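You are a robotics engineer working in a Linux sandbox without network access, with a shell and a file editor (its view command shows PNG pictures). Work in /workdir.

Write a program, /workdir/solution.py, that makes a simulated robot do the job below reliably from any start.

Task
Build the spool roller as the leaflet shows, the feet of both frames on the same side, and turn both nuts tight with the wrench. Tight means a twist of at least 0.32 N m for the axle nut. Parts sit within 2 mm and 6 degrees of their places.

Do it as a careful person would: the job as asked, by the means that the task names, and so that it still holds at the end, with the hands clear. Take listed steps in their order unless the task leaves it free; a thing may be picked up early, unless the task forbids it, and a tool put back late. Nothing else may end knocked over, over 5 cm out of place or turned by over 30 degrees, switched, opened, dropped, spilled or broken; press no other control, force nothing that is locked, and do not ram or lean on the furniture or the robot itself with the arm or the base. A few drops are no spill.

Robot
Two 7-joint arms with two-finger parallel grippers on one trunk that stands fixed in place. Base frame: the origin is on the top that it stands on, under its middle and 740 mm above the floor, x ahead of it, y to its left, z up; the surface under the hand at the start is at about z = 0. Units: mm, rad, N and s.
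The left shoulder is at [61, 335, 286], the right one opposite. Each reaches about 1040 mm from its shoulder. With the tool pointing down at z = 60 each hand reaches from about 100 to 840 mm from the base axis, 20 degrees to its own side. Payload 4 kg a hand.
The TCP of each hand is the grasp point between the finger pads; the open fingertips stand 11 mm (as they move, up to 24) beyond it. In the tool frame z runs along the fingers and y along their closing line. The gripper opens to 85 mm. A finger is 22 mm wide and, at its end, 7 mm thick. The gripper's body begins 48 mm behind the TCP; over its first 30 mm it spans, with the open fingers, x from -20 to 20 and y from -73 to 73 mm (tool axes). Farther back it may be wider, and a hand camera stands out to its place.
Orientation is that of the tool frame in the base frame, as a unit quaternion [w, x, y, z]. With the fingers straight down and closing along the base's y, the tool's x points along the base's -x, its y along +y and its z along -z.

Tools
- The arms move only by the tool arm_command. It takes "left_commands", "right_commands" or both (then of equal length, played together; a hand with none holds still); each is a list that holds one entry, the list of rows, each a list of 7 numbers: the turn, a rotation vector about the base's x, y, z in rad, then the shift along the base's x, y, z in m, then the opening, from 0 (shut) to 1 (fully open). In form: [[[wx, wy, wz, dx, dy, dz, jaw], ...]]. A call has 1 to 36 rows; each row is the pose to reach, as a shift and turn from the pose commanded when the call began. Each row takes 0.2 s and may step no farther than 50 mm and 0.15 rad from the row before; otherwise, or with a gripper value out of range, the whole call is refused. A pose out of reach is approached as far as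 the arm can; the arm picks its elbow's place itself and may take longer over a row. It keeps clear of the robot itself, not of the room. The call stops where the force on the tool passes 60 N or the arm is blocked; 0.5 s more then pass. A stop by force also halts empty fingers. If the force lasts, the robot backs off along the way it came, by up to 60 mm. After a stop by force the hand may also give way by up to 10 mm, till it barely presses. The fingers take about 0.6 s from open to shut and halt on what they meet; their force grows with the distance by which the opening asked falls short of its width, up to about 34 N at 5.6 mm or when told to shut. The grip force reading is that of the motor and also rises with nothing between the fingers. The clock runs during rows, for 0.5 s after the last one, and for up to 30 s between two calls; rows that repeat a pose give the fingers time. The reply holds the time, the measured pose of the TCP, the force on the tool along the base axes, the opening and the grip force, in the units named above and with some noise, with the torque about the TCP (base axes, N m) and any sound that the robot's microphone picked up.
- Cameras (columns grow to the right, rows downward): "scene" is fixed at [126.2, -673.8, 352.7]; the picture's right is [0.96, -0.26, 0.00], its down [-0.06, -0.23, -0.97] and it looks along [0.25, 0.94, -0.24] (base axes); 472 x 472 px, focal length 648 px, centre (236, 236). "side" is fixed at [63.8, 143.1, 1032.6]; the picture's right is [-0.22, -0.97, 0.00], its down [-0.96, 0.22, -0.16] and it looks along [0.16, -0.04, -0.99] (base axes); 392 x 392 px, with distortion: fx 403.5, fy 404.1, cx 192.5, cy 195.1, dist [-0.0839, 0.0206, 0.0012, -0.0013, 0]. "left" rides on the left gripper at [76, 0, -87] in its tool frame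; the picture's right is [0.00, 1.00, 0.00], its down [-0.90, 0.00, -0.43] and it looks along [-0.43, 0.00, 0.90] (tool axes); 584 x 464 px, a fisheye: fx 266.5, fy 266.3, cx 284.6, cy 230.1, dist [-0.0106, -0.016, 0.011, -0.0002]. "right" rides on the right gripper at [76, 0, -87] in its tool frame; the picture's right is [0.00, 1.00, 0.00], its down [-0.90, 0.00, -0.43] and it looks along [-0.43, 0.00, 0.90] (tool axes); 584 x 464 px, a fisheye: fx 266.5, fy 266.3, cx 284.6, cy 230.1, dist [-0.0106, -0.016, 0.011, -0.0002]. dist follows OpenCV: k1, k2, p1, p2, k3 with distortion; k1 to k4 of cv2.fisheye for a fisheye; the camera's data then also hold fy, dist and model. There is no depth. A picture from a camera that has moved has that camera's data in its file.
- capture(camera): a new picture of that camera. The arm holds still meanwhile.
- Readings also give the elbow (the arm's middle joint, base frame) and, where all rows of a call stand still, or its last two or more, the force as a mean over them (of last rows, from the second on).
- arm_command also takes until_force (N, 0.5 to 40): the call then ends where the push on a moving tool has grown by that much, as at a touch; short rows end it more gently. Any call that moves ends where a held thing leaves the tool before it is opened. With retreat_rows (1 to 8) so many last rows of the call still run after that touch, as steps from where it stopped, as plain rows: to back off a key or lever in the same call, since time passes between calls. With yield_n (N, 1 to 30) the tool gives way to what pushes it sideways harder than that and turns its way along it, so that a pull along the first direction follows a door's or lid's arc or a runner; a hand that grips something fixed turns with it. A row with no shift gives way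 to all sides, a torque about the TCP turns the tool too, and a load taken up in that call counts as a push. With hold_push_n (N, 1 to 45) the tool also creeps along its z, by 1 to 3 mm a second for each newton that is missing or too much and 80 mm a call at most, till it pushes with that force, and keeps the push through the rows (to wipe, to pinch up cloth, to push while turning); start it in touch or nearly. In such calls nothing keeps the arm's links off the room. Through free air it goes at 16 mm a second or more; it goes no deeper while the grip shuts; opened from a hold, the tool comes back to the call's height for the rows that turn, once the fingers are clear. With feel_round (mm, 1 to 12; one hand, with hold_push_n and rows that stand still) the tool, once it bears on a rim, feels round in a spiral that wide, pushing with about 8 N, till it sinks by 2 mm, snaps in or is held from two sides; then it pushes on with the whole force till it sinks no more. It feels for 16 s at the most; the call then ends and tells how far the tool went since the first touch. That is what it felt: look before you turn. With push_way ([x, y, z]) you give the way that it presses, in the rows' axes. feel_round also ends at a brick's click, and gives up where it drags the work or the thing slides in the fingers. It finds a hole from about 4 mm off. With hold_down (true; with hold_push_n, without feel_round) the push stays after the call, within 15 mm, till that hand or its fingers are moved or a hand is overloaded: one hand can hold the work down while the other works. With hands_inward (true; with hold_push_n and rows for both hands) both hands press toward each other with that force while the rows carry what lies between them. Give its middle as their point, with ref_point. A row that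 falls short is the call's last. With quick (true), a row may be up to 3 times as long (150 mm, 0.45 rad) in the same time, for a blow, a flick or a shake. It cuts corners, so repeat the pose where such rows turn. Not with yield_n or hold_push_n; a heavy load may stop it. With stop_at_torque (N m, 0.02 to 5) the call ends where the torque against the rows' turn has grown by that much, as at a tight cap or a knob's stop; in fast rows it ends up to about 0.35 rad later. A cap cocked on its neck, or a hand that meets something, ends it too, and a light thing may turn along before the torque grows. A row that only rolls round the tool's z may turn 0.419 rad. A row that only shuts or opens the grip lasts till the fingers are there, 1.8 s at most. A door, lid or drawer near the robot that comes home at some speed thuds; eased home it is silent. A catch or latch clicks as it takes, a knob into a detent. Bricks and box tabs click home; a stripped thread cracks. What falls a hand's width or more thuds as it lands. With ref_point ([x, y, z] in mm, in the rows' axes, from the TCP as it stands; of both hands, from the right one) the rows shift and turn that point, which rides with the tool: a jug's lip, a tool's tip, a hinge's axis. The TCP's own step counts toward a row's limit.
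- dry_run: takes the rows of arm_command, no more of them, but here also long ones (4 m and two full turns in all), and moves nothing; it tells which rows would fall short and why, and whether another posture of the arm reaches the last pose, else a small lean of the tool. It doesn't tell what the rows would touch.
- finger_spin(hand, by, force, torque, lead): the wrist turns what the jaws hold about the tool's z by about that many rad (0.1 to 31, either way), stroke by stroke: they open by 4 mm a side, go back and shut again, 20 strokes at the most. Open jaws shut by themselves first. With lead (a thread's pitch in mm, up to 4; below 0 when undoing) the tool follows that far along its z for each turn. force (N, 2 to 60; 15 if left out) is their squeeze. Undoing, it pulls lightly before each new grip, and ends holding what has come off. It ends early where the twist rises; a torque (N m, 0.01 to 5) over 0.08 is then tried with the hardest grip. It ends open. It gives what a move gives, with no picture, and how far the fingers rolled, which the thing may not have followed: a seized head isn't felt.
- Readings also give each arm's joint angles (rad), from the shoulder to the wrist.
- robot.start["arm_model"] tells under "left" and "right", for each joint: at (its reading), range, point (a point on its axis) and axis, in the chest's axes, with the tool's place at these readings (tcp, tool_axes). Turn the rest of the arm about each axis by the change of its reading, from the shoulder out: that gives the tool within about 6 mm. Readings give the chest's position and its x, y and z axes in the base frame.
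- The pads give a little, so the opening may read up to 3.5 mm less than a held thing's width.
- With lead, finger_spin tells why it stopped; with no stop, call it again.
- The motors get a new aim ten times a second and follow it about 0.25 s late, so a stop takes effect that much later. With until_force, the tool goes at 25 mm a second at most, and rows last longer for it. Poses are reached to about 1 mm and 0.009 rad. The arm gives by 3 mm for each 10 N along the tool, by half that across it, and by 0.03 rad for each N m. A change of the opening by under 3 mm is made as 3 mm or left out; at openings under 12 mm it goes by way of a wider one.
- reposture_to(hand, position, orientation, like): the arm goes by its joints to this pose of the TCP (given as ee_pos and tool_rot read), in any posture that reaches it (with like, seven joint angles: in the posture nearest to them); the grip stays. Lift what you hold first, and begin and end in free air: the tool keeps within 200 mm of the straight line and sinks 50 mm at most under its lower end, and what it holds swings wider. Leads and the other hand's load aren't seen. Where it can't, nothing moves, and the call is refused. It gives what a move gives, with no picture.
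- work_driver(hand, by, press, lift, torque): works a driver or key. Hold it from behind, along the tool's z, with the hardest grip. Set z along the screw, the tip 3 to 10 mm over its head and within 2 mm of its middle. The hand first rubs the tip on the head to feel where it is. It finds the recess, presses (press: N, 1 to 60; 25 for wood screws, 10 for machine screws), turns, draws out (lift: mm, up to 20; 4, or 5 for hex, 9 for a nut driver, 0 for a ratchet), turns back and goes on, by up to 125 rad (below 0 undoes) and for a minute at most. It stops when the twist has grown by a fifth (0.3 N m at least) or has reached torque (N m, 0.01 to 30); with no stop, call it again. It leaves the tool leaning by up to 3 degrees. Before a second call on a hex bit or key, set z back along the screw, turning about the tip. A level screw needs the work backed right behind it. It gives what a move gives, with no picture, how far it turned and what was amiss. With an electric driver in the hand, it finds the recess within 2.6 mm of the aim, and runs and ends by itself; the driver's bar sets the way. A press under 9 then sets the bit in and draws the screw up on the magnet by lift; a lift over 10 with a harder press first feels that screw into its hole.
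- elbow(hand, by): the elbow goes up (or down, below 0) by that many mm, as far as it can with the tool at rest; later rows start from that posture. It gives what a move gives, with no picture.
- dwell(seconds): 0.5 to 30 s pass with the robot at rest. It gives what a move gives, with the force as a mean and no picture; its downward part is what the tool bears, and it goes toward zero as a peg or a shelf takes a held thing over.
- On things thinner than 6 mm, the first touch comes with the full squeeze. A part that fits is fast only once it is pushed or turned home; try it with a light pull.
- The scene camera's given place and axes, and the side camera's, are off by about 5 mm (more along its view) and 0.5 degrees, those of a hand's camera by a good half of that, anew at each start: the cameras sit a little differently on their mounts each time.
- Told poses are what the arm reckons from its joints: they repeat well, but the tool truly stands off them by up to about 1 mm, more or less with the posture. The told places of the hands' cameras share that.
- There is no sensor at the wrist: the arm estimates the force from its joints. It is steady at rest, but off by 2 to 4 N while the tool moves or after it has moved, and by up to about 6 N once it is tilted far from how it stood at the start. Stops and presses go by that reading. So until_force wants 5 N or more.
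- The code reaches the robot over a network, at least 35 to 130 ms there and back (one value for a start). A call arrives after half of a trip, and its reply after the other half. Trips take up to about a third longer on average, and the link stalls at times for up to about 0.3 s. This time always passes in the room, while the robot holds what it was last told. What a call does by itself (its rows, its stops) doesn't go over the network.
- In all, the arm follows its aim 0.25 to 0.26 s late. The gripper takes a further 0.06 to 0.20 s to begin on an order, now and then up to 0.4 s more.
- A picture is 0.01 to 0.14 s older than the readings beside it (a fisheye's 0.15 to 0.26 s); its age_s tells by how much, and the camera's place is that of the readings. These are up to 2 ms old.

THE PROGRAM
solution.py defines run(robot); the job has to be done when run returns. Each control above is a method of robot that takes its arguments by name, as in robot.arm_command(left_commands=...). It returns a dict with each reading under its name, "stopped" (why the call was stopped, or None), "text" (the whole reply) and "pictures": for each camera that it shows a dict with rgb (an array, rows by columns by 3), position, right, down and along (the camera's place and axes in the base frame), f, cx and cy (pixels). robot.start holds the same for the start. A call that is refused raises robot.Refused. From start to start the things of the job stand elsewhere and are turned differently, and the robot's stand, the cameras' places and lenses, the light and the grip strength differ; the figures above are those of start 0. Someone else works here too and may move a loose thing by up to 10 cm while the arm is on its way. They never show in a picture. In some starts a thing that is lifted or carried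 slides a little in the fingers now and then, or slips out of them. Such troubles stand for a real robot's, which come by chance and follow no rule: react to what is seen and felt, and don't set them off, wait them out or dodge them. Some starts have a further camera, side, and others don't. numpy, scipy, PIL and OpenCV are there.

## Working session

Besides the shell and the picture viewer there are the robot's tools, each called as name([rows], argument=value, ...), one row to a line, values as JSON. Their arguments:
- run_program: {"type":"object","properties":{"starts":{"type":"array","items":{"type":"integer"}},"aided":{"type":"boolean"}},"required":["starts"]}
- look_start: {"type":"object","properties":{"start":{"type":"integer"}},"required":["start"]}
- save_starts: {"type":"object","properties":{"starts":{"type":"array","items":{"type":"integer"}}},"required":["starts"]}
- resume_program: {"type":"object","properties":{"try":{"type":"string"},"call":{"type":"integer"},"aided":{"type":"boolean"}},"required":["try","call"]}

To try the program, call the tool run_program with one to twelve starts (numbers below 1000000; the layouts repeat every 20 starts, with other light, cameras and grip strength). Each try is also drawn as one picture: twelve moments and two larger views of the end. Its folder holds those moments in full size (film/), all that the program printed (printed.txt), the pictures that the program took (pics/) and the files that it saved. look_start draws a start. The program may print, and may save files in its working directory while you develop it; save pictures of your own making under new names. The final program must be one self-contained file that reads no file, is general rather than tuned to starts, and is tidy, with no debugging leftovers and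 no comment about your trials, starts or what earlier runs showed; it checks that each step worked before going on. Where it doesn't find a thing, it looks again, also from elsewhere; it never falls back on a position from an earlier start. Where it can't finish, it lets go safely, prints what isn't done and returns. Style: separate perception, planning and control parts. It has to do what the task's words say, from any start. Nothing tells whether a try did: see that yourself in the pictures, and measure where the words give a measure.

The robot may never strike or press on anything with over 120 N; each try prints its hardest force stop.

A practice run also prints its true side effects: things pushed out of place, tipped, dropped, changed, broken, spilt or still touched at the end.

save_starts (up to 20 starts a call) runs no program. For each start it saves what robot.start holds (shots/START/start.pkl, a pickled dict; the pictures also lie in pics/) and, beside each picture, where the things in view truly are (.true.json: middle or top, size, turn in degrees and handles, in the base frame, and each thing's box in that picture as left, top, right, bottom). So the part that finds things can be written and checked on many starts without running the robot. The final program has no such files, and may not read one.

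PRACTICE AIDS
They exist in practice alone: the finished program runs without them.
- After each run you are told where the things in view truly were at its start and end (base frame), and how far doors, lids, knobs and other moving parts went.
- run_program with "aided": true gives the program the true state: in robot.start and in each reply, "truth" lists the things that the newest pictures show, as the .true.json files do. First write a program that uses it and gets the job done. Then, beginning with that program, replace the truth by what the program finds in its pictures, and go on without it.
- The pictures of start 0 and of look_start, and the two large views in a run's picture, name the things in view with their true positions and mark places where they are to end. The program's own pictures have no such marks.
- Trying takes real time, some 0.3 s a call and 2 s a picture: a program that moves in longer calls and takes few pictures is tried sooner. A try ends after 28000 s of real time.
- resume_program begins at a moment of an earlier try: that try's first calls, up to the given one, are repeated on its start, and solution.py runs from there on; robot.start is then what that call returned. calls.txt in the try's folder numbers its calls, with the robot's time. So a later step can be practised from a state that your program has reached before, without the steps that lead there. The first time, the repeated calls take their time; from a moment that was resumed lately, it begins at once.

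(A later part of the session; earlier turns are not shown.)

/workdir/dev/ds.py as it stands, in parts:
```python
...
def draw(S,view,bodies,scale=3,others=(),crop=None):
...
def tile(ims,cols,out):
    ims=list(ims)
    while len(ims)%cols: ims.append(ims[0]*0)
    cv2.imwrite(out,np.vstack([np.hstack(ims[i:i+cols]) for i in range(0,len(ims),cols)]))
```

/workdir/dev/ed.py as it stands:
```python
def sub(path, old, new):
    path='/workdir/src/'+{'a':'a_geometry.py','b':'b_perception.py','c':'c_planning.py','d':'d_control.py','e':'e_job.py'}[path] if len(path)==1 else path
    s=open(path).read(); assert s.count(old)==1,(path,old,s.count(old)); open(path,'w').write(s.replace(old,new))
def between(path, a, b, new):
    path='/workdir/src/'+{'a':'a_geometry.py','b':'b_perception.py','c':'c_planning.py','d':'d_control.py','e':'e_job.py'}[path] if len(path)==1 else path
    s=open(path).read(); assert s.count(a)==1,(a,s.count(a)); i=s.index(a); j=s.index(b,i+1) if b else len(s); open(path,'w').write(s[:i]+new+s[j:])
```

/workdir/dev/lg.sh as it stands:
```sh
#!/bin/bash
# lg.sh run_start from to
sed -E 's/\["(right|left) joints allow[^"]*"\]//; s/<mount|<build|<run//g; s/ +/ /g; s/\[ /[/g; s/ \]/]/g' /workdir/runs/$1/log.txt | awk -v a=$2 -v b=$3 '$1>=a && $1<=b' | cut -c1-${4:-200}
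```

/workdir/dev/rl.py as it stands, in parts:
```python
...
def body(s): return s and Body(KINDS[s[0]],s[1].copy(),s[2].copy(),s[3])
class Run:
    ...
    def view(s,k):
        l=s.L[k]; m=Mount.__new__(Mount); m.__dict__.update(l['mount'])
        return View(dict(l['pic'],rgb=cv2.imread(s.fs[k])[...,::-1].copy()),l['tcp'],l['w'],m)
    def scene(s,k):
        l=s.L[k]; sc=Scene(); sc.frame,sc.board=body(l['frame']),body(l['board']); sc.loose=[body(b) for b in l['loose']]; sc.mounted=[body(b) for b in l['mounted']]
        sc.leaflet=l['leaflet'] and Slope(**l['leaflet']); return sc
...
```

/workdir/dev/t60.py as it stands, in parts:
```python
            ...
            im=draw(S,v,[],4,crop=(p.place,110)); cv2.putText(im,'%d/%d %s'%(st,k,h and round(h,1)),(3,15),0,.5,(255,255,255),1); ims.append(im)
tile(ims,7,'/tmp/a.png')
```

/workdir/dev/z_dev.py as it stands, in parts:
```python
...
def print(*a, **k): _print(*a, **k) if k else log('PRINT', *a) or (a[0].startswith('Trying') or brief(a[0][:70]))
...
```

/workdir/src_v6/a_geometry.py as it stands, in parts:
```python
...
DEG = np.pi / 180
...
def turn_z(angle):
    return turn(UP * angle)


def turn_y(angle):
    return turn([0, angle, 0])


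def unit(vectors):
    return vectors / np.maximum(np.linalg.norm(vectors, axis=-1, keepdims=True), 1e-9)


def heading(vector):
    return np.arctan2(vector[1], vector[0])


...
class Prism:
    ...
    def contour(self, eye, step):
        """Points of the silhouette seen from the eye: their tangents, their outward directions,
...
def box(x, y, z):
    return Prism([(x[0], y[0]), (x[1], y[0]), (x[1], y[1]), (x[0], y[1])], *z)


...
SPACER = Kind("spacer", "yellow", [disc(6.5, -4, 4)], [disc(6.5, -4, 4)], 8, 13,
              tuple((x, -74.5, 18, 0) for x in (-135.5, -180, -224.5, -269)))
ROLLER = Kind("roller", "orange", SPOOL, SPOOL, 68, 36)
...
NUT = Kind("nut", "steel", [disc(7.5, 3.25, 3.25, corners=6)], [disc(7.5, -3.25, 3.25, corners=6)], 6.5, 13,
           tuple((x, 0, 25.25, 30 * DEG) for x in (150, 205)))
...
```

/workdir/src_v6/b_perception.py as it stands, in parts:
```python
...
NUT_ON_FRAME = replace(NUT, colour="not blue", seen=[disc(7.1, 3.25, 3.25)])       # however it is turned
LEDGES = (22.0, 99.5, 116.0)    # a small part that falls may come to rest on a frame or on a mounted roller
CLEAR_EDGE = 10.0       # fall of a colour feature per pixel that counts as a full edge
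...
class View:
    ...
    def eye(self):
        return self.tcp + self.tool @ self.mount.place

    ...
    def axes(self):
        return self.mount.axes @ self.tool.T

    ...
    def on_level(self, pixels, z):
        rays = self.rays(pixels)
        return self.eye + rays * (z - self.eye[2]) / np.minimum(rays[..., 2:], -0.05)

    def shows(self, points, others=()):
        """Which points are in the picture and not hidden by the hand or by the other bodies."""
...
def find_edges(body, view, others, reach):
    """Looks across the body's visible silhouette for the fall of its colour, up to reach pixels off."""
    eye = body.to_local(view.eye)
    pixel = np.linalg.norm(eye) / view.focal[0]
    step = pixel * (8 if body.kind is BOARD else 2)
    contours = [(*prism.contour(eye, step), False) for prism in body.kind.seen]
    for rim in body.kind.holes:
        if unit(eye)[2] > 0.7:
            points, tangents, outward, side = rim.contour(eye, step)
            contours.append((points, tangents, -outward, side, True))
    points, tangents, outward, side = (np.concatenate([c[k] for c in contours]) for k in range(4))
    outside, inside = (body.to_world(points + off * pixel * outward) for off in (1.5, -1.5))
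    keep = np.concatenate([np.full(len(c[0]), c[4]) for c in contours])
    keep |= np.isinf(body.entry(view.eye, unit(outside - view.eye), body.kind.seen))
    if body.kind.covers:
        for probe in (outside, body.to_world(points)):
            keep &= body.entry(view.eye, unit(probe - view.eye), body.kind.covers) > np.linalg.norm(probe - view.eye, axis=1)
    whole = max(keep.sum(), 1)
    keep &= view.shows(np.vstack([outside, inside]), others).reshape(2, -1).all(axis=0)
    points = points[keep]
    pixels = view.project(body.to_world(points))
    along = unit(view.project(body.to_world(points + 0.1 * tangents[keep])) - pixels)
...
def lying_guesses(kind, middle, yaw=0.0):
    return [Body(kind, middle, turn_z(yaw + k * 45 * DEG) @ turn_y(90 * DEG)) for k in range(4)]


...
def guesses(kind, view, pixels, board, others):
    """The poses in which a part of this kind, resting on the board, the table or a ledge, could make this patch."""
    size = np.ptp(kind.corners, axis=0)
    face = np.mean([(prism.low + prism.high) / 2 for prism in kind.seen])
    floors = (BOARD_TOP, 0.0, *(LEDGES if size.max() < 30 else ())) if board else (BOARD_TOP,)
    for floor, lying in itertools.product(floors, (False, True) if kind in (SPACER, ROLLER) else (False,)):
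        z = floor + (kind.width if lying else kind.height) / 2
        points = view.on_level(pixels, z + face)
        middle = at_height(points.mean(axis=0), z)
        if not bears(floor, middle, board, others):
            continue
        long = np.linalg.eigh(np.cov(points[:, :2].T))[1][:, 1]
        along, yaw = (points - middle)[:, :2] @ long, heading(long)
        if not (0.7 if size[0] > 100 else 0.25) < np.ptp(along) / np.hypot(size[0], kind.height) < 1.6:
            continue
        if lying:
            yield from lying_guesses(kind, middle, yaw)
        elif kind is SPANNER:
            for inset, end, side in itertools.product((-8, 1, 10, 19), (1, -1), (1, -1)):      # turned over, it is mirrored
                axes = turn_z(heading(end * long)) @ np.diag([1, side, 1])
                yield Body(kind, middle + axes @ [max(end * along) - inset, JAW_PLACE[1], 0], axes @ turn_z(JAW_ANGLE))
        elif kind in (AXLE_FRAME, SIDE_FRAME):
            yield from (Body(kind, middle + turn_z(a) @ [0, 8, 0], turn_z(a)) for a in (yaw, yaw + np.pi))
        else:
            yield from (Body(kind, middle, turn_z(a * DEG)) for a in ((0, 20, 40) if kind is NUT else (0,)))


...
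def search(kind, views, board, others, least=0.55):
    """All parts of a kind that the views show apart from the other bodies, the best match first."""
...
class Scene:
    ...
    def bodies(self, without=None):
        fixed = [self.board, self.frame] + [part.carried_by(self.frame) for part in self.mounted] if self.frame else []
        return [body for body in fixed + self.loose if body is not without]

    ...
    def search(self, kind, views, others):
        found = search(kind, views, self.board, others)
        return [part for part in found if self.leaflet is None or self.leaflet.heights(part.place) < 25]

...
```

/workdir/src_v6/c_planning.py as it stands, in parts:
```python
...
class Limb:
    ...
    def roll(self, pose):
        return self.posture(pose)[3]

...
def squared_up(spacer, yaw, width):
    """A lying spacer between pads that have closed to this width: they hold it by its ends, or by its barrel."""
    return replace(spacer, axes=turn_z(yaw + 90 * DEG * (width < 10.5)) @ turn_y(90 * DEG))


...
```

View /workdir/runs/017_start199/film.png

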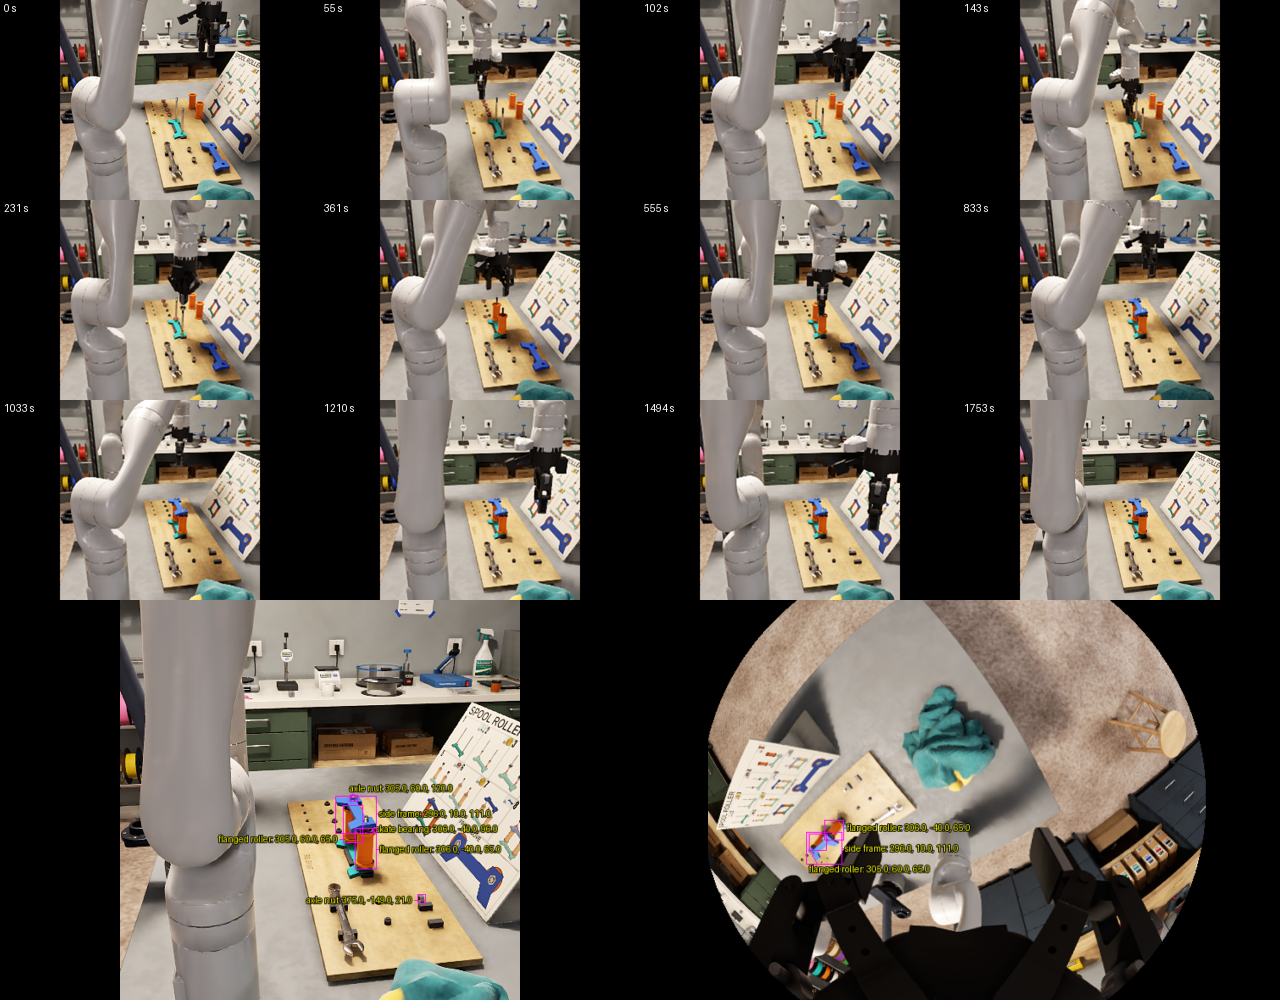

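```bash
cd /workdir && dev/lg.sh 017_start199 800 935 190 | grep -v " look [0-9]" | cut -c1-190 | head -70; cd dev; cat > t63.py <<'E'
from rl import *
R=Run('017_start199'); ims=[]
P=np.array([375,-149,20.5])
for k,l in enumerate(R.L):
    if l['t']>820:
        v=R.view(k)
        nuts=[(b[1].round(0),round(b[3],2)) for b in l['loose'] if b[0]=='nut']
        if nuts: print(k,l['t'],l['why'][:20],nuts)
        if v.shows(P[None])[0] and np.linalg.norm(v.eye-P)<340 and len(ims)<24:
            im=draw(S,v,[],4,crop=(P,110)); cv2.putText(im,'%d d%.0f'%(k,np.linalg.norm(v.eye-P)),(3,15),0,.5,(255,255,255),1); ims.append(im)
tile(ims,6,'/tmp/a.png')
E
python3 t63.py
```

```text
 800.4 r go<rise<clear_axle<leave_push [305.8 60.8 164.4] y-60.0 t-0.0 r230 d [0.4 -0.6 0.3] F [1. 0.3 -0.5] T [-0.1 0.03 -0.03] w 22.7 q 0.8 0.5 -0.4 W2489
 800.4 ## n0.7
 804.1 r travel<take<fetch<attempt [305.6 -194.9 120.4] y-119.3 t0.4 r208 d [-0.2 -0.3 0.] F [0.9 0.3 -0.2] T [-0.19 0.11 0.08] w 22.7 q 0.4 0.3 -0.1 W2494
 805.1 r take<fetch<attempt [305.7 -194.9 120.4] y-119.3 t0.4 r208 d [-0.1 -0.3 0.] F [1.1 0.3 -0.1] T [-0.18 0.15 0.08] w 22.7 q 0.4 0.3 -0.1 W2494
 805.1 look_again nut [306.45 -194.76 25.25] up s0.95 moved 0.7
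 805.1 ## |rnut
 805.1 grasp Pose(place=array([306.45, -194.76, 46.89]), yaw=np.float64(4.163493830149786), tilt=np.float64(0.0)) [0. 0. 21.64] 1.315567467352421
 806.7 r go<pick<take<fetch [306.6 -194.9 120.3] y-121.4 t0.4 r207 d [0.2 -0.1 -0.1] F [1.6 0. -0.6] T [0. 0.15 -0.15] w 22.7 q 0.4 0.3 -0.1 W2497
 810.6 r touch<pick<take<fetch [306.8 -194.7 46.4] y-121.4 t-0.2 r203 d [0.4 0.1 -0.5] F [0.9 0.8 -1.4] T [-0.13 0.03 -0.09] w 22.7 q 0.5 0.5 -0.1 W2500
 811.6 r nudge<grip<pick<take [306.8 -194.6 47.3] y-121.4 t-0.2 r203 d [0.4 0.2 0.4] F [1.2 1. -1.7] T [-0.22 0.19 -0.06] w 12.8 q 0.5 0.5 -0.1 W2504
 813.0 r go<rise<pick<take [306.4 -194.1 63.4] y-121.4 t-0.2 r203 d [-0. 0.7 0.1] F [1.1 1.1 -1.7] T [-0.03 0.14 -0.2] w 12.8 q 0.4 0.4 -0.1 W2508
 816.4 r travel<hover<thread_on<attempt [316.2 -128. 165.2] y-60.7 t0.0 r254 d [10.4 -89.2 -0.1] F [1. 0. -0.4] T [-0.01 0.04 -0.14] w 0.0 q 0.4 0.3 -0.3 stopped in row 13 (right hand): the 
 816.4 ## [the nut slipped out of the fingers]
 816.4 PRINT Trying again: the nut slipped out of the fingers.
 817.9 r nudge<grip<release<free_hand [316.2 -128.1 165.2] y-60.7 t0.0 r254 d [0. -0.1 0.] F [0.8 0.4 -0.5] T [-0.06 0.05 -0.14] w 8.0 q 0.4 0.3 -0.3 W2520
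 818.8 r go<rise<clear_axle<free_hand [316.2 -128.1 165.2] y-60.7 t0.0 r254 d [0. -0.1 0.] F [0.9 0.3 -0.5] T [-0.05 0.05 -0.14] w 8.0 q 0.4 0.3 -0.3 W2521
 820.8 r travel<reach_over<feel_top<inspect [306.1 -38.5 164.1] y-74.7 t-0.1 r227 d [0. 0.2 -0.] F [0.6 0.9 -1.4] T [-0.23 -0.03 -0.05] w 10.9 q 0.6 0.4 -0.3 W2523
 823.9 r touch<feel_top<inspect [306.2 -39. 141.6] y-75.2 t0.0 r226 d [0.1 -0.3 -0.2] F [-0.1 0.6 -1.] T [-0.09 0.07 -0.02] w 10.9 q 0.7 0.4 -0.3 W2528
 824.9 r nudge<grip<leave_push<feel_top [306.2 -39.1 141.6] y-75.2 t0.0 r226 d [0.1 -0.4 -0.2] F [-0.2 0.5 -1.1] T [-0.07 0.05 -0.03] w 22.7 q 0.7 0.4 -0.3 W2536
 825.9 r go<rise<clear_axle<leave_push [305.8 -38.8 164.] y-75.0 t0.0 r227 d [-0.3 -0.1 -0.1] F [-0.2 1.2 -1.2] T [-0.27 -0.1 -0.25] w 22.7 q 0.6 0.4 -0.3 W2540
 825.9 ## n-
 829.6 r travel<look_from<look_for<fetch [357.3 -68.9 225.] y0.1 t-0.0 r305 d [0.5 -0.2 0.] F [0.9 -0.5 -1.3] T [0.08 0.13 -0.09] w 85.1 q 0.3 0.4 -0.6 W2544
 830.7 r look_from<look_for<fetch<attempt [357.2 -68.9 224.9] y0.0 t0.0 r305 d [0.4 -0.2 -0.1] F [1. -0.4 -1.1] T [0.09 0.15 -0.1] w 85.1 q 0.3 0.4 -0.6 W2545
 833.5 r travel<look_from<look_for<fetch [356.4 100.6 224.6] y0.0 t0.0 r290 d [-0.3 -0.7 -0.4] F [-0.3 -0.5 -0.6] T [-0.05 -0.06 0.02] w 85.1 q 0.7 0.6 -0.6 W2548
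 834.5 r look_from<look_for<fetch<attempt [356.3 100.7 224.6] y0.0 t0.0 r290 d [-0.4 -0.6 -0.4] F [-0.4 -0.4 -0.7] T [-0.07 -0.07 0.01] w 85.1 q 0.7 0.6 -0.6 W2549
 838.2 r travel<look_from<look_for<fetch [353.8 -228.5 225.] y-15.1 t-0.3 r320 d [-0.4 -0.1 0.] F [0.4 -0.2 -0.1] T [0.05 0.07 -0.03] w 85.1 q -0.1 0.1 -0.5 W2554
 839.2 r look_from<look_for<fetch<attempt [354.3 -228.2 224.9] y-15.1 t-0.3 r320 d [0.1 0.2 -0.1] F [0.5 -0.1 0.] T [0.03 0.05 0.02] w 85.1 q -0.1 0.1 -0.5 W2555
 843.6 r travel<look_from<look_for<fetch [353.6 241.5 224.5] y-15.2 t0.1 r274 d [-0.4 -0.1 -0.5] F [-0.2 0.9 -0.8] T [-0.18 -0.15 -0.08] w 85.1 q 1.0 0.9 -0.4 W2560
 844.7 r look_from<look_for<fetch<attempt [353.7 241.3 224.7] y-15.2 t0.1 r274 d [-0.3 -0.3 -0.3] F [-0.5 0.9 -0.8] T [-0.18 -0.2 -0.08] w 85.1 q 1.0 0.9 -0.4 W2560
 848.0 r travel<look_from<look_for<find_part [357.4 -68.7 224.9] y-0.0 t-0.1 r305 d [0.6 0. -0.1] F [-0.1 0.3 -0.7] T [-0.05 0.07 -0.14] w 85.1 q 0.2 0.4 -0.6 W2565
 849.1 r look_from<look_for<find_part<take [357.5 -68.6 224.8] y-0.1 t-0.0 r305 d [0.7 0.1 -0.2] F [-0.4 0.2 -0.8] T [-0.03 0.04 -0.15] w 85.1 q 0.3 0.4 -0.6 W2565
 851.9 r travel<look_from<look_for<find_part [356.5 101.6 225.4] y-0.1 t-0.0 r289 d [-0.2 0.3 0.4] F [0.5 -0.2 -1.4] T [-0.06 -0.05 -0.09] w 85.1 q 0.7 0.6 -0.6 W2569
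 853.0 r look_from<look_for<find_part<take [356.7 101.4 225.6] y-0.1 t-0.0 r290 d [0. 0.1 0.6] F [0.6 -0.1 -1.4] T [-0.07 -0.04 -0.1] w 85.1 q 0.7 0.6 -0.6 W2570
 856.6 r travel<look_from<look_for<find_part [354.6 -228.1 224.8] y-14.7 t0.2 r321 d [0.4 0.3 -0.2] F [0.3 0.6 -1.5] T [-0.22 0.11 -0.01] w 85.1 q -0.2 0.1 -0.5 W2574
 857.7 r look_from<look_for<find_part<take [354.7 -228. 224.8] y-14.7 t0.3 r321 d [0.5 0.4 -0.2] F [0.3 0.8 -1.5] T [-0.25 0.11 0.] w 85.1 q -0.2 0.1 -0.5 W2575
 862.1 r travel<look_from<look_for<find_part [353.9 241.6 225.4] y-14.8 t-0.1 r274 d [-0.1 -0. 0.4] F [1. 0.3 -0.7] T [-0.09 0.12 -0.13] w 85.1 q 1.0 0.9 -0.5 W2580
 863.1 r look_from<look_for<find_part<take [354. 241.4 225.3] y-14.8 t-0.1 r274 d [0. -0.2 0.3] F [0.8 0.2 -1.1] T [-0.09 0.12 -0.12] w 85.1 q 1.0 0.9 -0.5 W2581
 866.5 r travel<look_from<look_for<find_part [492.1 -49.1 243.5] y-0.2 t0.0 r313 d [0.3 -0.5 0.5] F [0.8 1. -1.5] T [-0.17 0.12 -0.11] w 85.1 q 0.3 0.6 -0.6 W2586
 867.6 r look_from<look_for<find_part<take [492.1 -48.9 243.4] y-0.2 t0.0 r313 d [0.3 -0.3 0.4] F [0.7 1.1 -1.6] T [-0.18 0.11 -0.11] w 85.1 q 0.3 0.6 -0.6 W2587
 871.1 r travel<look_from<look_for<find_part [211.8 -49. 242.7] y-0.2 t0.0 r291 d [0. -0.2 -0.3] F [0.3 0.1 -1.] T [-0.04 -0.03 -0.09] w 85.1 q 0.4 0.2 -0.7 W2591
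 872.1 r look_from<look_for<find_part<take [211.8 -48.9 242.7] y-0.2 t0.0 r291 d [0. -0.1 -0.3] F [0.6 0. -0.9] T [-0.02 0. -0.08] w 85.1 q 0.4 0.2 -0.7 W2592
 875.6 r travel<look_from<look_for<find_part [469.6 157.6 242.6] y-45.2 t0.0 r257 d [0.2 -0. -0.4] F [0.2 -0.4 -1.3] T [-0.03 0.09 0.] w 85.1 q 0.7 0.9 -0.4 W2596
 876.6 r look_from<look_for<find_part<take [469.5 157.6 242.9] y-45.0 t0.1 r257 d [0.1 -0. -0.1] F [0.2 -0.3 -1.3] T [-0.05 0.08 0.] w 85.1 q 0.7 0.9 -0.4 W2597
 881.4 r travel<look_from<look_for<find_part [461.6 -356.4 243.1] y-29.8 t0.1 r324 d [-0.1 0.2 0.1] F [0.4 0.8 -1.4] T [-0.04 -0.01 -0.11] w 85.1 q -0.5 0.3 -0.5 W2602
 882.4 r look_from<look_for<find_part<take [461.6 -356.4 243.1] y-29.8 t0.1 r324 d [-0.1 0.2 0.1] F [0.4 0.8 -1.3] T [-0.05 -0.01 -0.12] w 85.1 q -0.5 0.3 -0.5 W2603
 884.6 r travel<look_from<look_for<find_part [341.7 -347.8 243.3] y-29.8 t0.0 r333 d [0.5 -0.4 0.3] F [0.7 0.4 -1.6] T [-0.2 -0.01 -0.1] w 85.1 q -0.6 0.0 -0.5 W2606
 885.7 r look_from<look_for<find_part<take [341.8 -347.8 243.2] y-29.8 t0.1 r333 d [0.6 -0.4 0.2] F [0.9 0.3 -1.6] T [-0.19 0. -0.1] w 85.1 q -0.6 0.0 -0.5 W2607
 889.3 r travel<take<fetch<attempt [375.7 -147.2 120.5] y-78.1 t-0.2 r253 d [-0.2 -0.1 0.1] F [0. 1.1 -1.6] T [-0.22 -0.07 -0.01] w 22.4 q 0.6 0.4 0.0 W2611
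 890.4 r take<fetch<attempt [375.7 -147.2 120.8] y-78.1 t-0.2 r253 d [-0.2 -0.1 0.4] F [-0.1 1.2 -1.7] T [-0.23 -0.09 -0.01] w 22.4 q 0.6 0.4 0.0 W2612
 890.4 look_again None None
 890.4 ## MOVED(None)
 892.4 r travel<look_from<look_for<find_part [375.5 -147.1 151.1] y-78.1 t-0.2 r253 d [-0.2 0.1 0.1] F [1.2 -0.7 -1.4] T [0.2 0.23 -0.08] w 22.4 q 0.5 0.3 0.0 W2615
 895.8 r travel<look_from<look_for<find_part [354. -228. 225.4] y-15.2 t0.0 r325 d [-0.2 0.4 0.4] F [1.4 0.2 -1.2] T [-0.02 0.36 -0.11] w 85.1 q 0.2 0.1 -0.1 W2618
 896.8 r look_from<look_for<find_part<take [354. -227.9 225.2] y-15.2 t0.0 r325 d [-0.2 0.5 0.2] F [1.4 0.2 -1.] T [-0.02 0.36 -0.09] w 85.1 q 0.2 0.1 -0.1 W2619
 899.4 r travel<look_from<look_for<find_part [357.2 -68.6 225.] y0.0 t0.1 r314 d [0.4 0.1 0.] F [0. 0.8 -0.9] T [-0.16 -0.04 -0.02] w 85.1 q 0.5 0.3 -0.3 W2622
 900.5 r look_from<look_for<find_part<take [357.2 -68.9 225.1] y-0.1 t0.1 r314 d [0.4 -0.2 0.1] F [0. 0.8 -0.9] T [-0.14 -0.03 -0.01] w 85.1 q 0.5 0.3 -0.3 W2623
 903.4 r travel<look_from<look_for<find_part [356.8 101. 224.9] y-0.1 t0.1 r298 d [0.1 -0.3 -0.1] F [1.1 0.6 -0.9] T [-0.1 -0.03 -0.11] w 85.1 q 0.8 0.6 -0.3 W2627
 904.5 r look_from<look_for<find_part<take [356.7 101. 224.9] y-0.1 t0.1 r298 d [0. -0.3 -0.1] F [1. 0.5 -0.9] T [-0.09 -0.03 -0.11] w 85.1 q 0.8 0.6 -0.3 W2628
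 907.3 r travel<look_from<look_for<find_part [353.9 241.6 225.] y-14.9 t0.1 r279 d [-0.1 -0. 0.] F [-0.2 -0.2 -1.5] T [0.04 -0.05 -0.16] w 85.1 q 1.0 0.9 -0.2 W2632
 908.3 r look_from<look_for<find_part<take [353.9 241.7 225.1] y-14.9 t0.1 r279 d [-0.1 0.1 0.1] F [-0.1 -0.1 -1.4] T [0.03 -0.02 -0.15] w 85.1 q 1.0 0.9 -0.2 W2633
 911.6 r travel<look_from<look_for<find_part [491.4 -48.6 243.7] y0.1 t-0.1 r320 d [-0.4 0. 0.7] F [0. 0.4 0.] T [-0.03 -0.04 -0.07] w 85.1 q 0.4 0.6 -0.3 W2637
 912.7 r look_from<look_for<find_part<take [491.4 -48.5 243.5] y0.1 t-0.1 r320 d [-0.4 0.1 0.5] F [0. 0.7 0.] T [-0.06 -0.05 -0.07] w 85.1 q 0.4 0.6 -0.3 W2638
 916.2 r travel<look_from<look_for<find_part [461.6 -356.6 242.4] y-29.9 t0.1 r332 d [-0.1 0. -0.6] F [1.4 0.3 -1.1] T [0.01 0.21 -0.1] w 85.1 q -0.1 0.3 -0.1 W2642
 917.2 r look_from<look_for<find_part<take [461.6 -356.5 242.4] y-29.9 t0.1 r332 d [-0.1 0.1 -0.6] F [1.3 0.4 -1.] T [0.01 0.2 -0.1] w 85.1 q -0.1 0.3 -0.1 W2643
 919.5 r travel<look_from<look_for<find_part [341.4 -347.4 243.] y-29.9 t0.0 r334 d [0.2 0. 0.] F [2.1 0.3 -1.] T [-0.12 0.23 -0.2] w 85.1 q -0.2 0.0 -0.1 W2647
 920.5 r look_from<look_for<find_part<take [341.6 -347.4 243.] y-29.9 t0.1 r334 d [0.4 0. 0.] F [2. 0.2 -1.2] T [-0.11 0.21 -0.21] w 85.1 q -0.2 0.0 -0.1 W2647
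 926.4 r travel<take<fetch<attempt [380.4 -211.7 186.8] y-191.7 t-0.2 r148 d [0. 0. -0.2] F [0.8 0.6 -0.5] T [-0.14 -0.06 -0.06] w 22.7 q 0.4 0.2 0.0 W2653
 929.6 r travel<take<fetch<attempt [375.8 -147.5 120.2] y-257.7 t-0.2 r81 d [-0.2 -0.6 -0.2] F [0. 1.1 -0.9] T [-0.17 0.09 -0.16] w 22.7 q 0.7 0.4 0.2 W2655
 930.6 r take<fetch<attempt [376. -147.4 120.5] y-257.7 t-0.2 r81 d [-0. -0.5 0.1] F [-0.1 0.9 -0.9] T [-0.15 0.06 -0.16] w 22.7 q 0.7 0.4 0.2 W2656
 930.6 look_again None None
66 890.4 take<fetch<attempt<m [(array([ 376., -147.,   17.]), np.float64(0.57))]
74 930.6 take<fetch<attempt<m [(array([ 376., -147.,   17.]), np.float64(0.62))]
82 971.3 take<fetch<attempt<m [(array([ 376., -147.,   17.]), np.float64(0.61))]
90 1011.6 take<fetch<attempt<m [(array([ 376., -147.,   17.]), np.float64(0.58))]
98 1051.6 take<fetch<attempt<m [(array([ 377., -147.,   17.]), np.float64(0.64))]
105 1089.7 take<fetch<attempt<m [(array([ 373., -146.,   17.]), np.float64(0.57))]
119 1163.2 take<fetch<attempt<m [(array([ 376., -147.,   17.]), np.float64(0.64))]
126 1199.4 take<fetch<attempt<m [(array([ 372., -146.,   17.]), np.float64(0.55))]
134 1244.3 take<fetch<attempt<m [(array([ 376., -147.,   17.]), np.float64(0.59))]
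141 1282.1 take<fetch<attempt<m [(array([ 373., -146.,   17.]), np.float64(0.6))]
147 1322.4 take<fetch<attempt<m [(array([ 374., -146.,   17.]), np.float64(0.55))]
155 1364.1 take<fetch<attempt<m [(array([ 374., -148.,   17.]), np.float64(0.57))]
172 1463.7 take<fetch<attempt<m [(array([ 306., -192.,   25.]), np.float64(0.62))]
181 1509.5 take<fetch<attempt<m [(array([ 304., -192.,   25.]), np.float64(0.54))]
182 1521.4 take<fetch<attempt<m [(array([ 375., -150.,   17.]), np.float64(0.65))]
185 1543.6 take<fetch<attempt<m [(array([ 375., -149.,   17.]), np.float64(0.57))]
187 1565.9 take<fetch<attempt<m [(array([ 376., -150.,   17.]), np.float64(0.57))]
188 1575.6 take<fetch<attempt<m [(array([ 374., -153.,   17.]), np.float64(0.5))]
194 1610.1 take<fetch<attempt<m [(array([ 307., -192.,   25.]), np.float64(0.46))]
197 1628.3 take<fetch<attempt<m [(array([ 377., -148.,   17.]), np.float64(0.57))]
198 1638.8 take<fetch<attempt<m [(array([ 374., -149.,   17.]), np.float64(0.46))]
199 1645.3 take<fetch<attempt<m [(array([ 374., -148.,   17.]), np.float64(0.47))]
210 1704.1 take<fetch<attempt<m [(array([ 304., -192.,   25.]), np.float64(0.54))]
217 1736.5 take<fetch<attempt<m [(array([ 375., -147.,   17.]), np.float64(0.58))]
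```

View /tmp/a.png

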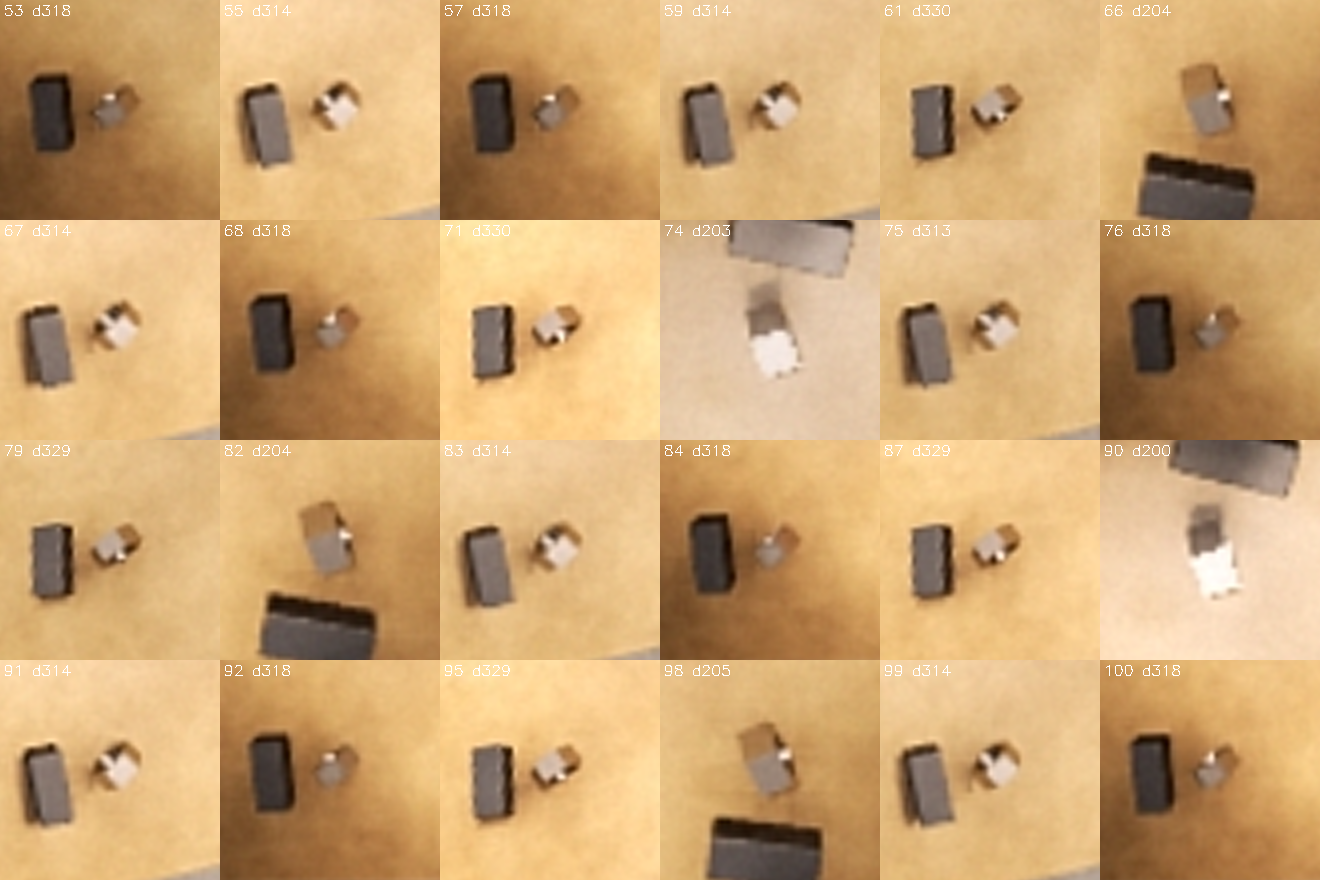

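```bash
cd /workdir && for f in runs/01[0-7]*/log.txt; do awk -v f=$(echo $f | cut -d/ -f2) '/## \[the .* slipped/ {print f, prev; want=1} /look_again/ && want {print "      ->", $0; want=0} {if ($0 ~ / q /|| $0 ~ / w /) prev=$0}' $f | sed -E 's/ +/ /g; s/ d \[.*//' | cut -c1-150; done
```

```text
012_start153 981.7 l travel<hover<tighten<tighten_both [ 187.4 -252.3 164.3] y-269.9 t0.1 r166
012_start154 291.8 r travel<hover<thread_on<attempt [345.9 -57.8 217. ] y-155.6 t0.3 r159
 -> 324.1 look_again roller [361.99 -66.48 30.07] lying s0.87 truth-est [2.01 0.48 1.93] tilt 90 moved 2.9
012_start154 1217.1 l travel<put<lay_down<tighten_both [ 256.1 -240. 164.6] y-177.8 t0.0 r238
012_start155 120.8 r travel<put<lay_down<fetch [ 620.1 -237.3 168.7] y-207.9 t16.3 r124
 -> 127.4 look_again spacer [ 614.8 -117.75 18. ] up s0.79 truth-est [0.2 0.75 0. ] tilt 0 moved 0.4
012_start156 97.1 r travel<hover<thread_on<attempt [255.5 -90.7 166.6] y-269.8 t-0.2 r38
 -> 114.7 look_again spacer [ 180.98 -129.54 18. ] up s0.70 truth-est [0.02 0.54 0. ] tilt 0 moved 0.2
013_start168 1350.7 l twist_at<stroke<tighten<tighten_both [318.8 35.4 136.9] y16.4 t-0.1 r71
017_start188 755.8 r travel<hover<thread_on<attempt [ 263. -106.8 164.9] y-82.7 t0.0 r221
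 -> 773.6 look_again nut [ 262.64 -106.93 17.26] up s0.92 moved 0.3
017_start194 96.5 r travel<hover<thread_on<attempt [ 305.6 -140.5 166. ] y89.8 t-0.3 r53
 -> 120.4 look_again spacer [246.77 -99.29 18. ] up s0.80 moved 0.6
017_start194 498.2 r travel<hover<thread_on<attempt [378.7 10.6 166.5] y-150.9 t0.3 r158
 -> 519.5 look_again spacer [395. 64.6 18. ] up s0.81 moved 0.5
017_start195 588.6 r touch<put<lay_down<fetch [393.9 3.1 97.1] y-134.7 t8.2 r173
 -> 601.8 look_again nut [391.45 -0.54 17.26] up s0.86 moved 0.2
017_start198 714.4 r travel<hover<thread_on<attempt [ 313. -156. 164.5] y-83.2 t-0.1 r236
 -> 741.1 look_again nut [ 340.79 -153.68 17.26] up s0.90 moved 0.3
017_start199 349.5 r travel<hover<thread_on<attempt [305.9 60.9 165.3] y-105.0 t0.0 r200
 -> 370.0 look_again bearing [271.51 118.23 17.51] up s0.95 moved 0.1
017_start199 816.4 r travel<hover<thread_on<attempt [ 316.2 -128. 165.2] y-60.7 t0.0 r254
 -> 890.4 look_again None None
```

```bash
cd /workdir && awk '/LINE_UP/{n++} n>=1' runs/017_start194/log.txt | grep -E "LINE_UP|twist_at|FOLLOW|##" | sed -E 's/ +/ /g; s/<stroke<tighten<tighten_both//' | cut -c1-150 | awk '/LINE_UP/{n++} n==2' | tail -50
```

```text
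1146.1 LINE_UP top [306.35 -92.29 111.7 ] -90.6 s0.85 nut [ 305.94 -142.1 118.95] 91.6 held [70.13 -2.71 16.76]
1149.7 FOLLOW back 21.0 True top [306.15 -92.27 111.7 ] -90.2 s0.81 miss [0.21 0.08 0.07] jaw [ 306.63 -163.3 120.36] 91.3
1153.7 FOLLOW back 11 True top [306.28 -92.19 111.7 ] -90.2 s0.85 miss [ 0.35 -0.12 0.11] jaw [ 306.43 -153.35 120.34] 91.9
1156.5 FOLLOW back 6 True top [306.3 -91.95 111.7 ] -90.1 s0.90 miss [ 0.93 -0.23 0.52] jaw [ 306.3 -148.69 119.93] 91.9
1159.3 FOLLOW back 0.8 True top [306.1 -91.99 111.7 ] -90.2 s0.89 miss [ 0.96 -0.16 0.19] jaw [ 305.89 -143.56 120.26] 91.7
1161.0 l twist_at [ 292.4 -212.2 137.3] y-103.1 t-0.1 r320 d [-0.5 -0.4 0.2] F [ 1.9 -0.8 -0.8] T [ 0.17 0.07 -0.21] w 13.7 q 1.2 0.8 0.1 W4571
1162.0 l twist_at [ 291.3 -211.5 137.2] y-104.2 t-0.1 r319 d [ 0.2 -0.1 0.1] F [ 1.3 -0.3 -0.7] T [-0.03 0.06 -0.14] w 13.7 q 1.2 0.8 0.1 W4582
1163.0 l twist_at [ 289.4 -211. 136.7] y-105.7 t-0.1 r318 d [-0. 0. -0.4] F [ 1.7 0. -1. ] T [ 0.02 0.01 -0.17] w 13.7 q 1.2 0.8 0.1 W4594
1163.9 l twist_at [ 287.8 -210.7 137. ] y-107.1 t-0.1 r317 d [ 0.1 -0.1 -0.1] F [ 0.9 0.5 -0.9] T [ 0.03 -0.06 -0.07] w 13.7 q 1.2 0.8 0.1 W4606
1164.9 l twist_at [ 286.3 -210.5 136.6] y-108.4 t0.1 r316 d [ 0.3 -0.4 -0.5] F [ 1.3 -0.2 -1.2] T [ 0.14 -0.13 0.11] w 13.7 q 1.2 0.8 0.1 W4618
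1166.0 FOLLOW back 0.8 True top [306.95 -91.49 111.7 ] -91.3 s0.88 miss [1.07 0.01 0.31] jaw [ 305.77 -143.15 120.14] 86.6
1167.4 l twist_at [ 284.7 -209.7 136.9] y-110.0 t-0.1 r315 d [ 0.4 -0.1 -0.2] F [ 0.2 0.5 -0.9] T [ 0.1 -0.04 0.18] w 13.7 q 1.2 0.8 0.1 W4647
1168.5 l twist_at [ 282.7 -209.3 137. ] y-111.5 t-0.1 r314 d [ 0.1 -0.3 -0.1] F [ 0.9 0.7 -1.9] T [ 0.03 -0.1 0.16] w 13.7 q 1.2 0.8 0.1 W4660
1169.5 l twist_at [ 280.7 -208.7 137. ] y-113.0 t-0.2 r313 d [-0.3 -0.3 -0.1] F [ 0.2 -1.3 -1.2] T [ 0.12 -0.07 0.15] w 13.7 q 1.2 0.8 0.1 W4671
1170.4 l twist_at [ 279.4 -208. 136.9] y-114.5 t-0.1 r311 d [ 0.1 -0.2 -0.2] F [ 0.6 -2.1 -0.2] T [ 0.08 -0.26 0.25] w 13.7 q 1.2 0.8 0.1 W4681
1171.5 FOLLOW back 0.8 True top [306.81 -91.42 111.7 ] -91.2 s0.86 miss [ 1.07 -0.03 0.29] jaw [ 305.47 -143.07 120.16] 80.5
1172.9 l twist_at [ 277.6 -207.5 136.9] y-115.6 t-0.1 r311 d [-0.1 -0.4 -0.2] F [ 1.4 -2.3 0.1] T [0.08 0.01 0.36] w 13.7 q 1.2 0.8 0.1 W4707
1173.8 l twist_at [ 276.3 -207. 136.7] y-117.1 t0.1 r309 d [ 0.2 -0.6 -0.4] F [ 0.7 -2.2 0.4] T [ 0.14 -0.15 0.23] w 13.7 q 1.2 0.8 0.1 W4717
1174.8 l twist_at [ 274.9 -206.2 137. ] y-118.3 t-0.1 r308 d [ 0.4 -0.6 -0.1] F [ 0.7 -2.1 -1.6] T [ 0.15 -0.14 0.32] w 13.7 q 1.2 0.8 0.0 W4728
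1175.8 l twist_at [ 273.1 -205.3 136.9] y-119.9 t-0.0 r307 d [ 0.2 -0.5 -0.2] F [ 1.6 -3. -0.7] T [ 0.12 -0.16 0.24] w 13.9 q 1.2 0.8 0.0 W4740
1176.9 FOLLOW back 0.8 True top [306.4 -91.27 111.7 ] -91.4 s0.85 miss [ 1.08 -0.09 0.35] jaw [ 304.68 -142.86 120.1 ] 75.0
1178.2 l twist_at [ 271.4 -204.5 137.2] y-121.4 t-0.1 r306 d [ 0.1 -0.6 0.1] F [ 1.6 -2. -0.2] T [ 0.14 -0.1 0.27] w 13.9 q 1.2 0.8 0.0 W4770
1179.2 l twist_at [ 270.1 -203.8 136.9] y-122.7 t-0.1 r305 d [ 0.3 -0.7 -0.2] F [ 1. -1.5 -0.7] T [ 0.13 -0.09 0.33] w 13.9 q 1.2 0.8 0.0 W4780
1180.2 l twist_at [ 268.3 -203. 136.9] y-124.2 t-0.1 r304 d [ 0. -0.9 -0.2] F [ 1.3 -1.9 -1. ] T [0.27 0.03 0.27] w 13.9 q 1.2 0.8 0.0 W4791
1181.2 l twist_at [ 266.8 -201.7 136.9] y-125.7 t-0.2 r302 d [ 0. -0.5 -0.2] F [ 1.9 -1.5 -2.8] T [0.25 0.01 0.46] w 13.9 q 1.2 0.8 0.0 W4803
1182.2 FOLLOW back 0.8 True top [306.28 -91.2 111.7 ] -91.5 s0.84 miss [1.01 0.15 0.13] jaw [ 304.57 -142.75 120.33] 69.2
1183.6 l twist_at [ 265.3 -200.7 136.9] y-127.1 t-0.1 r301 d [-0. -0.5 -0.2] F [ 2.1 -1.6 -1.3] T [ 0.25 -0.07 0.28] w 13.9 q 1.2 0.8 0.0 W4832
1184.6 l twist_at [ 264.3 -200.1 137. ] y-128.2 t-0.2 r300 d [ 0.4 -1. -0.1] F [ 2.5 -2.6 -0.8] T [0.12 0.17 0.52] w 13.9 q 1.2 0.8 0.0 W4844
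1185.6 l twist_at [ 262.7 -198.8 137.1] y-129.3 t-0.1 r300 d [ 0.2 -0.7 0. ] F [ 2.1 -2.4 -0.3] T [0.05 0.18 0.62] w 14.4 q 1.2 0.8 -0.0 W4855
1186.6 FOLLOW back 0.8 True top [305.44 -90.2 111.7 ] -92.0 s0.80 miss [1.04 0.08 0.35] jaw [ 303.06 -141.7 120.11] 65.7
1188.1 ## TIGHT0.62
1189.2 FOLLOW back 0.8 True top [306.96 -90.65 111.7 ] -91.8 s0.88 miss [1.37 0.36 0.09] jaw [ 305.15 -142.62 120.36] 71.6
1192.8 FOLLOW back 4.3 True top [306.84 -90.5 111.7 ] -91.6 s0.87 miss [ 1.35 0.45 -0.31] jaw [ 304.13 -145.81 120.75] 71.6
1195.4 FOLLOW back 8.3 True top [306.78 -90.84 111.7 ] -91.6 s0.88 miss [ 1.53 0.43 -0.11] jaw [ 302.76 -150.1 120.54] 71.6
1198.2 FOLLOW back 13.3 True top [306.58 -90.49 111.7 ] -91.0 s0.85 miss [ 1.95 1.02 -0.59] jaw [ 301.87 -155.08 121. ] 71.4
1201.5 FOLLOW back 21.8 True top [305.8 -90.36 111.7 ] -90.9 s0.86 miss [ 1.21 1.44 -0.32] jaw [ 299.13 -162.45 120.71] 71.4
1215.1 ## The spool roller is built and both nuts are tight.
```

```bash
cd /workdir/dev && cat > e62.py <<'E'
from ed import *
sub('a','''def unit(vectors):''','''def lying(yaw):
    """The axes of a part that has fallen over: its bore points along this yaw, and its y is up."""
    return turn_z(yaw) @ np.roll(np.eye(3), 1, axis=0)


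def unit(vectors):''')
sub('b','''LEDGES = (''','''TOP_FLAT = [box((-3.75, 3.75), (6.3, 6.5), (-3.25, 3.25))]      # all that shows of a nut on edge: its slopes mirror the board
LEDGES = (''')
sub('b','''    contours = [(*prism.contour(eye, step), False) for prism in body.kind.seen]
    for rim in body.kind.holes:''','''    seen = TOP_FLAT if body.kind is NUT and not body.upright else body.kind.seen
    contours = [(*prism.contour(eye, step), False) for prism in seen]
    for rim in body.kind.holes:''')
sub('b','unit(outside - view.eye), body.kind.seen))','unit(outside - view.eye), seen))')
sub('b','turn_z(yaw + k * 45 * DEG) @ turn_y(90 * DEG))','lying(yaw + k * 45 * DEG))')
sub('b','''    for floor, lying in itertools.product(floors, (False, True) if kind in (SPACER, ROLLER) else (False,)):
        z = floor + (kind.width if lying else kind.height) / 2
        points = view.on_level(pixels, z + face)
''','''    for floor, fallen in itertools.product(floors, (False, True) if kind in (SPACER, ROLLER, NUT) else (False,)):
        z = floor + (kind.width if fallen else kind.height) / 2
        points = view.on_level(pixels, z + (kind.width / 2 if fallen and kind is NUT else face))
''')
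sub('b','        if lying:\n','        if fallen:\n')
sub('c','turn_z(yaw + 90 * DEG * (width < 10.5)) @ turn_y(90 * DEG))','lying(yaw + 90 * DEG * (width < 10.5)))')
E
python3 e62.py; cat > t64.py <<'E'
from rl import *
print(lying(0))
R=Run('017_start199'); ims=[]
P=np.array([375,-149,20.5])
for k in list(range(53,66))+[66,74,82,90,98,105,119,126,134,141,147,155,172,181,182,185,187,188]:
    v=R.view(k); sc=R.scene(k); sc.loose=[b for b in sc.loose if b.kind is not NUT]
    f=sc.search(NUT,[v],sc.bodies())
    print(k,'d%.0f'%np.linalg.norm(v.eye-P),v.shows(P[None])[0],[(b.place.round(1),'up' if b.upright else 'edge%.0f'%(heading(b.axes[:,2])/DEG%180),round(b.score,2)) for b in f])
    if f and k>65: ims.append(draw(S,v,f,8,crop=(P,110)))
tile(ims,6,'/tmp/a.png')
E
python3 t64.py
```

```text
[[0. 0. 1.]
 [1. 0. 0.]
 [0. 1. 0.]]
53 d318 True [(array([ 373.6, -147.5,   20.5]), 'edge44', np.float64(0.9))]
54 d396 True [(array([290.6, 272.5,  20.5]), 'edge26', np.float64(0.73))]
55 d314 True [(array([ 373.8, -147.3,   20.5]), 'edge40', np.float64(0.85))]
56 d512 True []
57 d318 True [(array([ 374.1, -146.9,   20.5]), 'edge37', np.float64(0.89))]
58 d397 True [(array([290.6, 272.9,  20.5]), 'edge86', np.float64(0.69))]
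59 d314 True [(array([ 373.6, -147.3,   20.5]), 'edge41', np.float64(0.83))]
60 d512 True []
61 d330 True [(array([ 375. , -146.6,   20.5]), 'edge8', np.float64(0.89)), (array([318.2, -58.9,  28.5]), 'edge142', np.float64(0.7))]
62 d404 True []
63 d477 True [(array([296. , 275.3,  20.5]), 'edge82', np.float64(0.85)), (array([296.7, 227.9,  20.5]), 'edge19', np.float64(0.61))]
64 d357 True [(array([ 373.8, -147.3,   20.5]), 'edge19', np.float64(0.8))]
65 d365 True [(array([ 374.1, -148. ,   20.5]), 'edge44', np.float64(0.95))]
66 d204 True [(array([ 374.4, -146.9,   20.5]), 'edge28', np.float64(0.88))]
74 d203 True [(array([ 374. , -147.7,   20.5]), 'edge29', np.float64(0.71)), (array([ 309.1, -143.8,   20.5]), 'edge94', np.float64(0.58))]
82 d204 True [(array([ 374.5, -146.8,   20.5]), 'edge28', np.float64(0.88))]
90 d200 True [(array([ 373.9, -147.4,   20.5]), 'edge39', np.float64(0.78))]
98 d205 True [(array([ 374.8, -146.9,   20.5]), 'edge23', np.float64(0.86))]
105 d201 True [(array([ 373.7, -147.4,   20.5]), 'edge102', np.float64(0.69))]
119 d204 True [(array([ 374.6, -146.9,   20.5]), 'edge25', np.float64(0.84))]
126 d200 True [(array([ 373.9, -147.2,   20.5]), 'edge24', np.float64(0.71)), (array([ 310.5, -142.9,   20.5]), 'edge157', np.float64(0.58))]
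134 d200 True [(array([ 374.1, -147.2,   20.5]), 'edge35', np.float64(0.86))]
141 d207 True [(array([ 374.7, -146.9,   20.5]), 'edge19', np.float64(0.82))]
147 d204 True [(array([ 372.5, -147.2,   20.5]), 'edge172', np.float64(0.89))]
155 d201 True [(array([ 372.2, -147.6,   20.5]), 'edge168', np.float64(0.79))]
172 d221 True [(array([ 374. , -148.2,   20.5]), 'edge162', np.float64(0.89))]
181 d220 True [(array([ 374.6, -149.9,   17.2]), 'up', np.float64(0.65))]
182 d202 True [(array([ 373.7, -148.7,   20.5]), 'edge152', np.float64(0.81))]
185 d204 True [(array([ 373.8, -148.5,   20.5]), 'edge152', np.float64(0.87))]
187 d206 True [(array([ 375.9, -148.4,   20.5]), 'edge1', np.float64(0.91))]
188 d202 True [(array([ 376. , -148.8,   20.5]), 'edge2', np.float64(0.66)), (array([ 309.7, -143.8,   20.5]), 'edge109', np.float64(0.56))]
```

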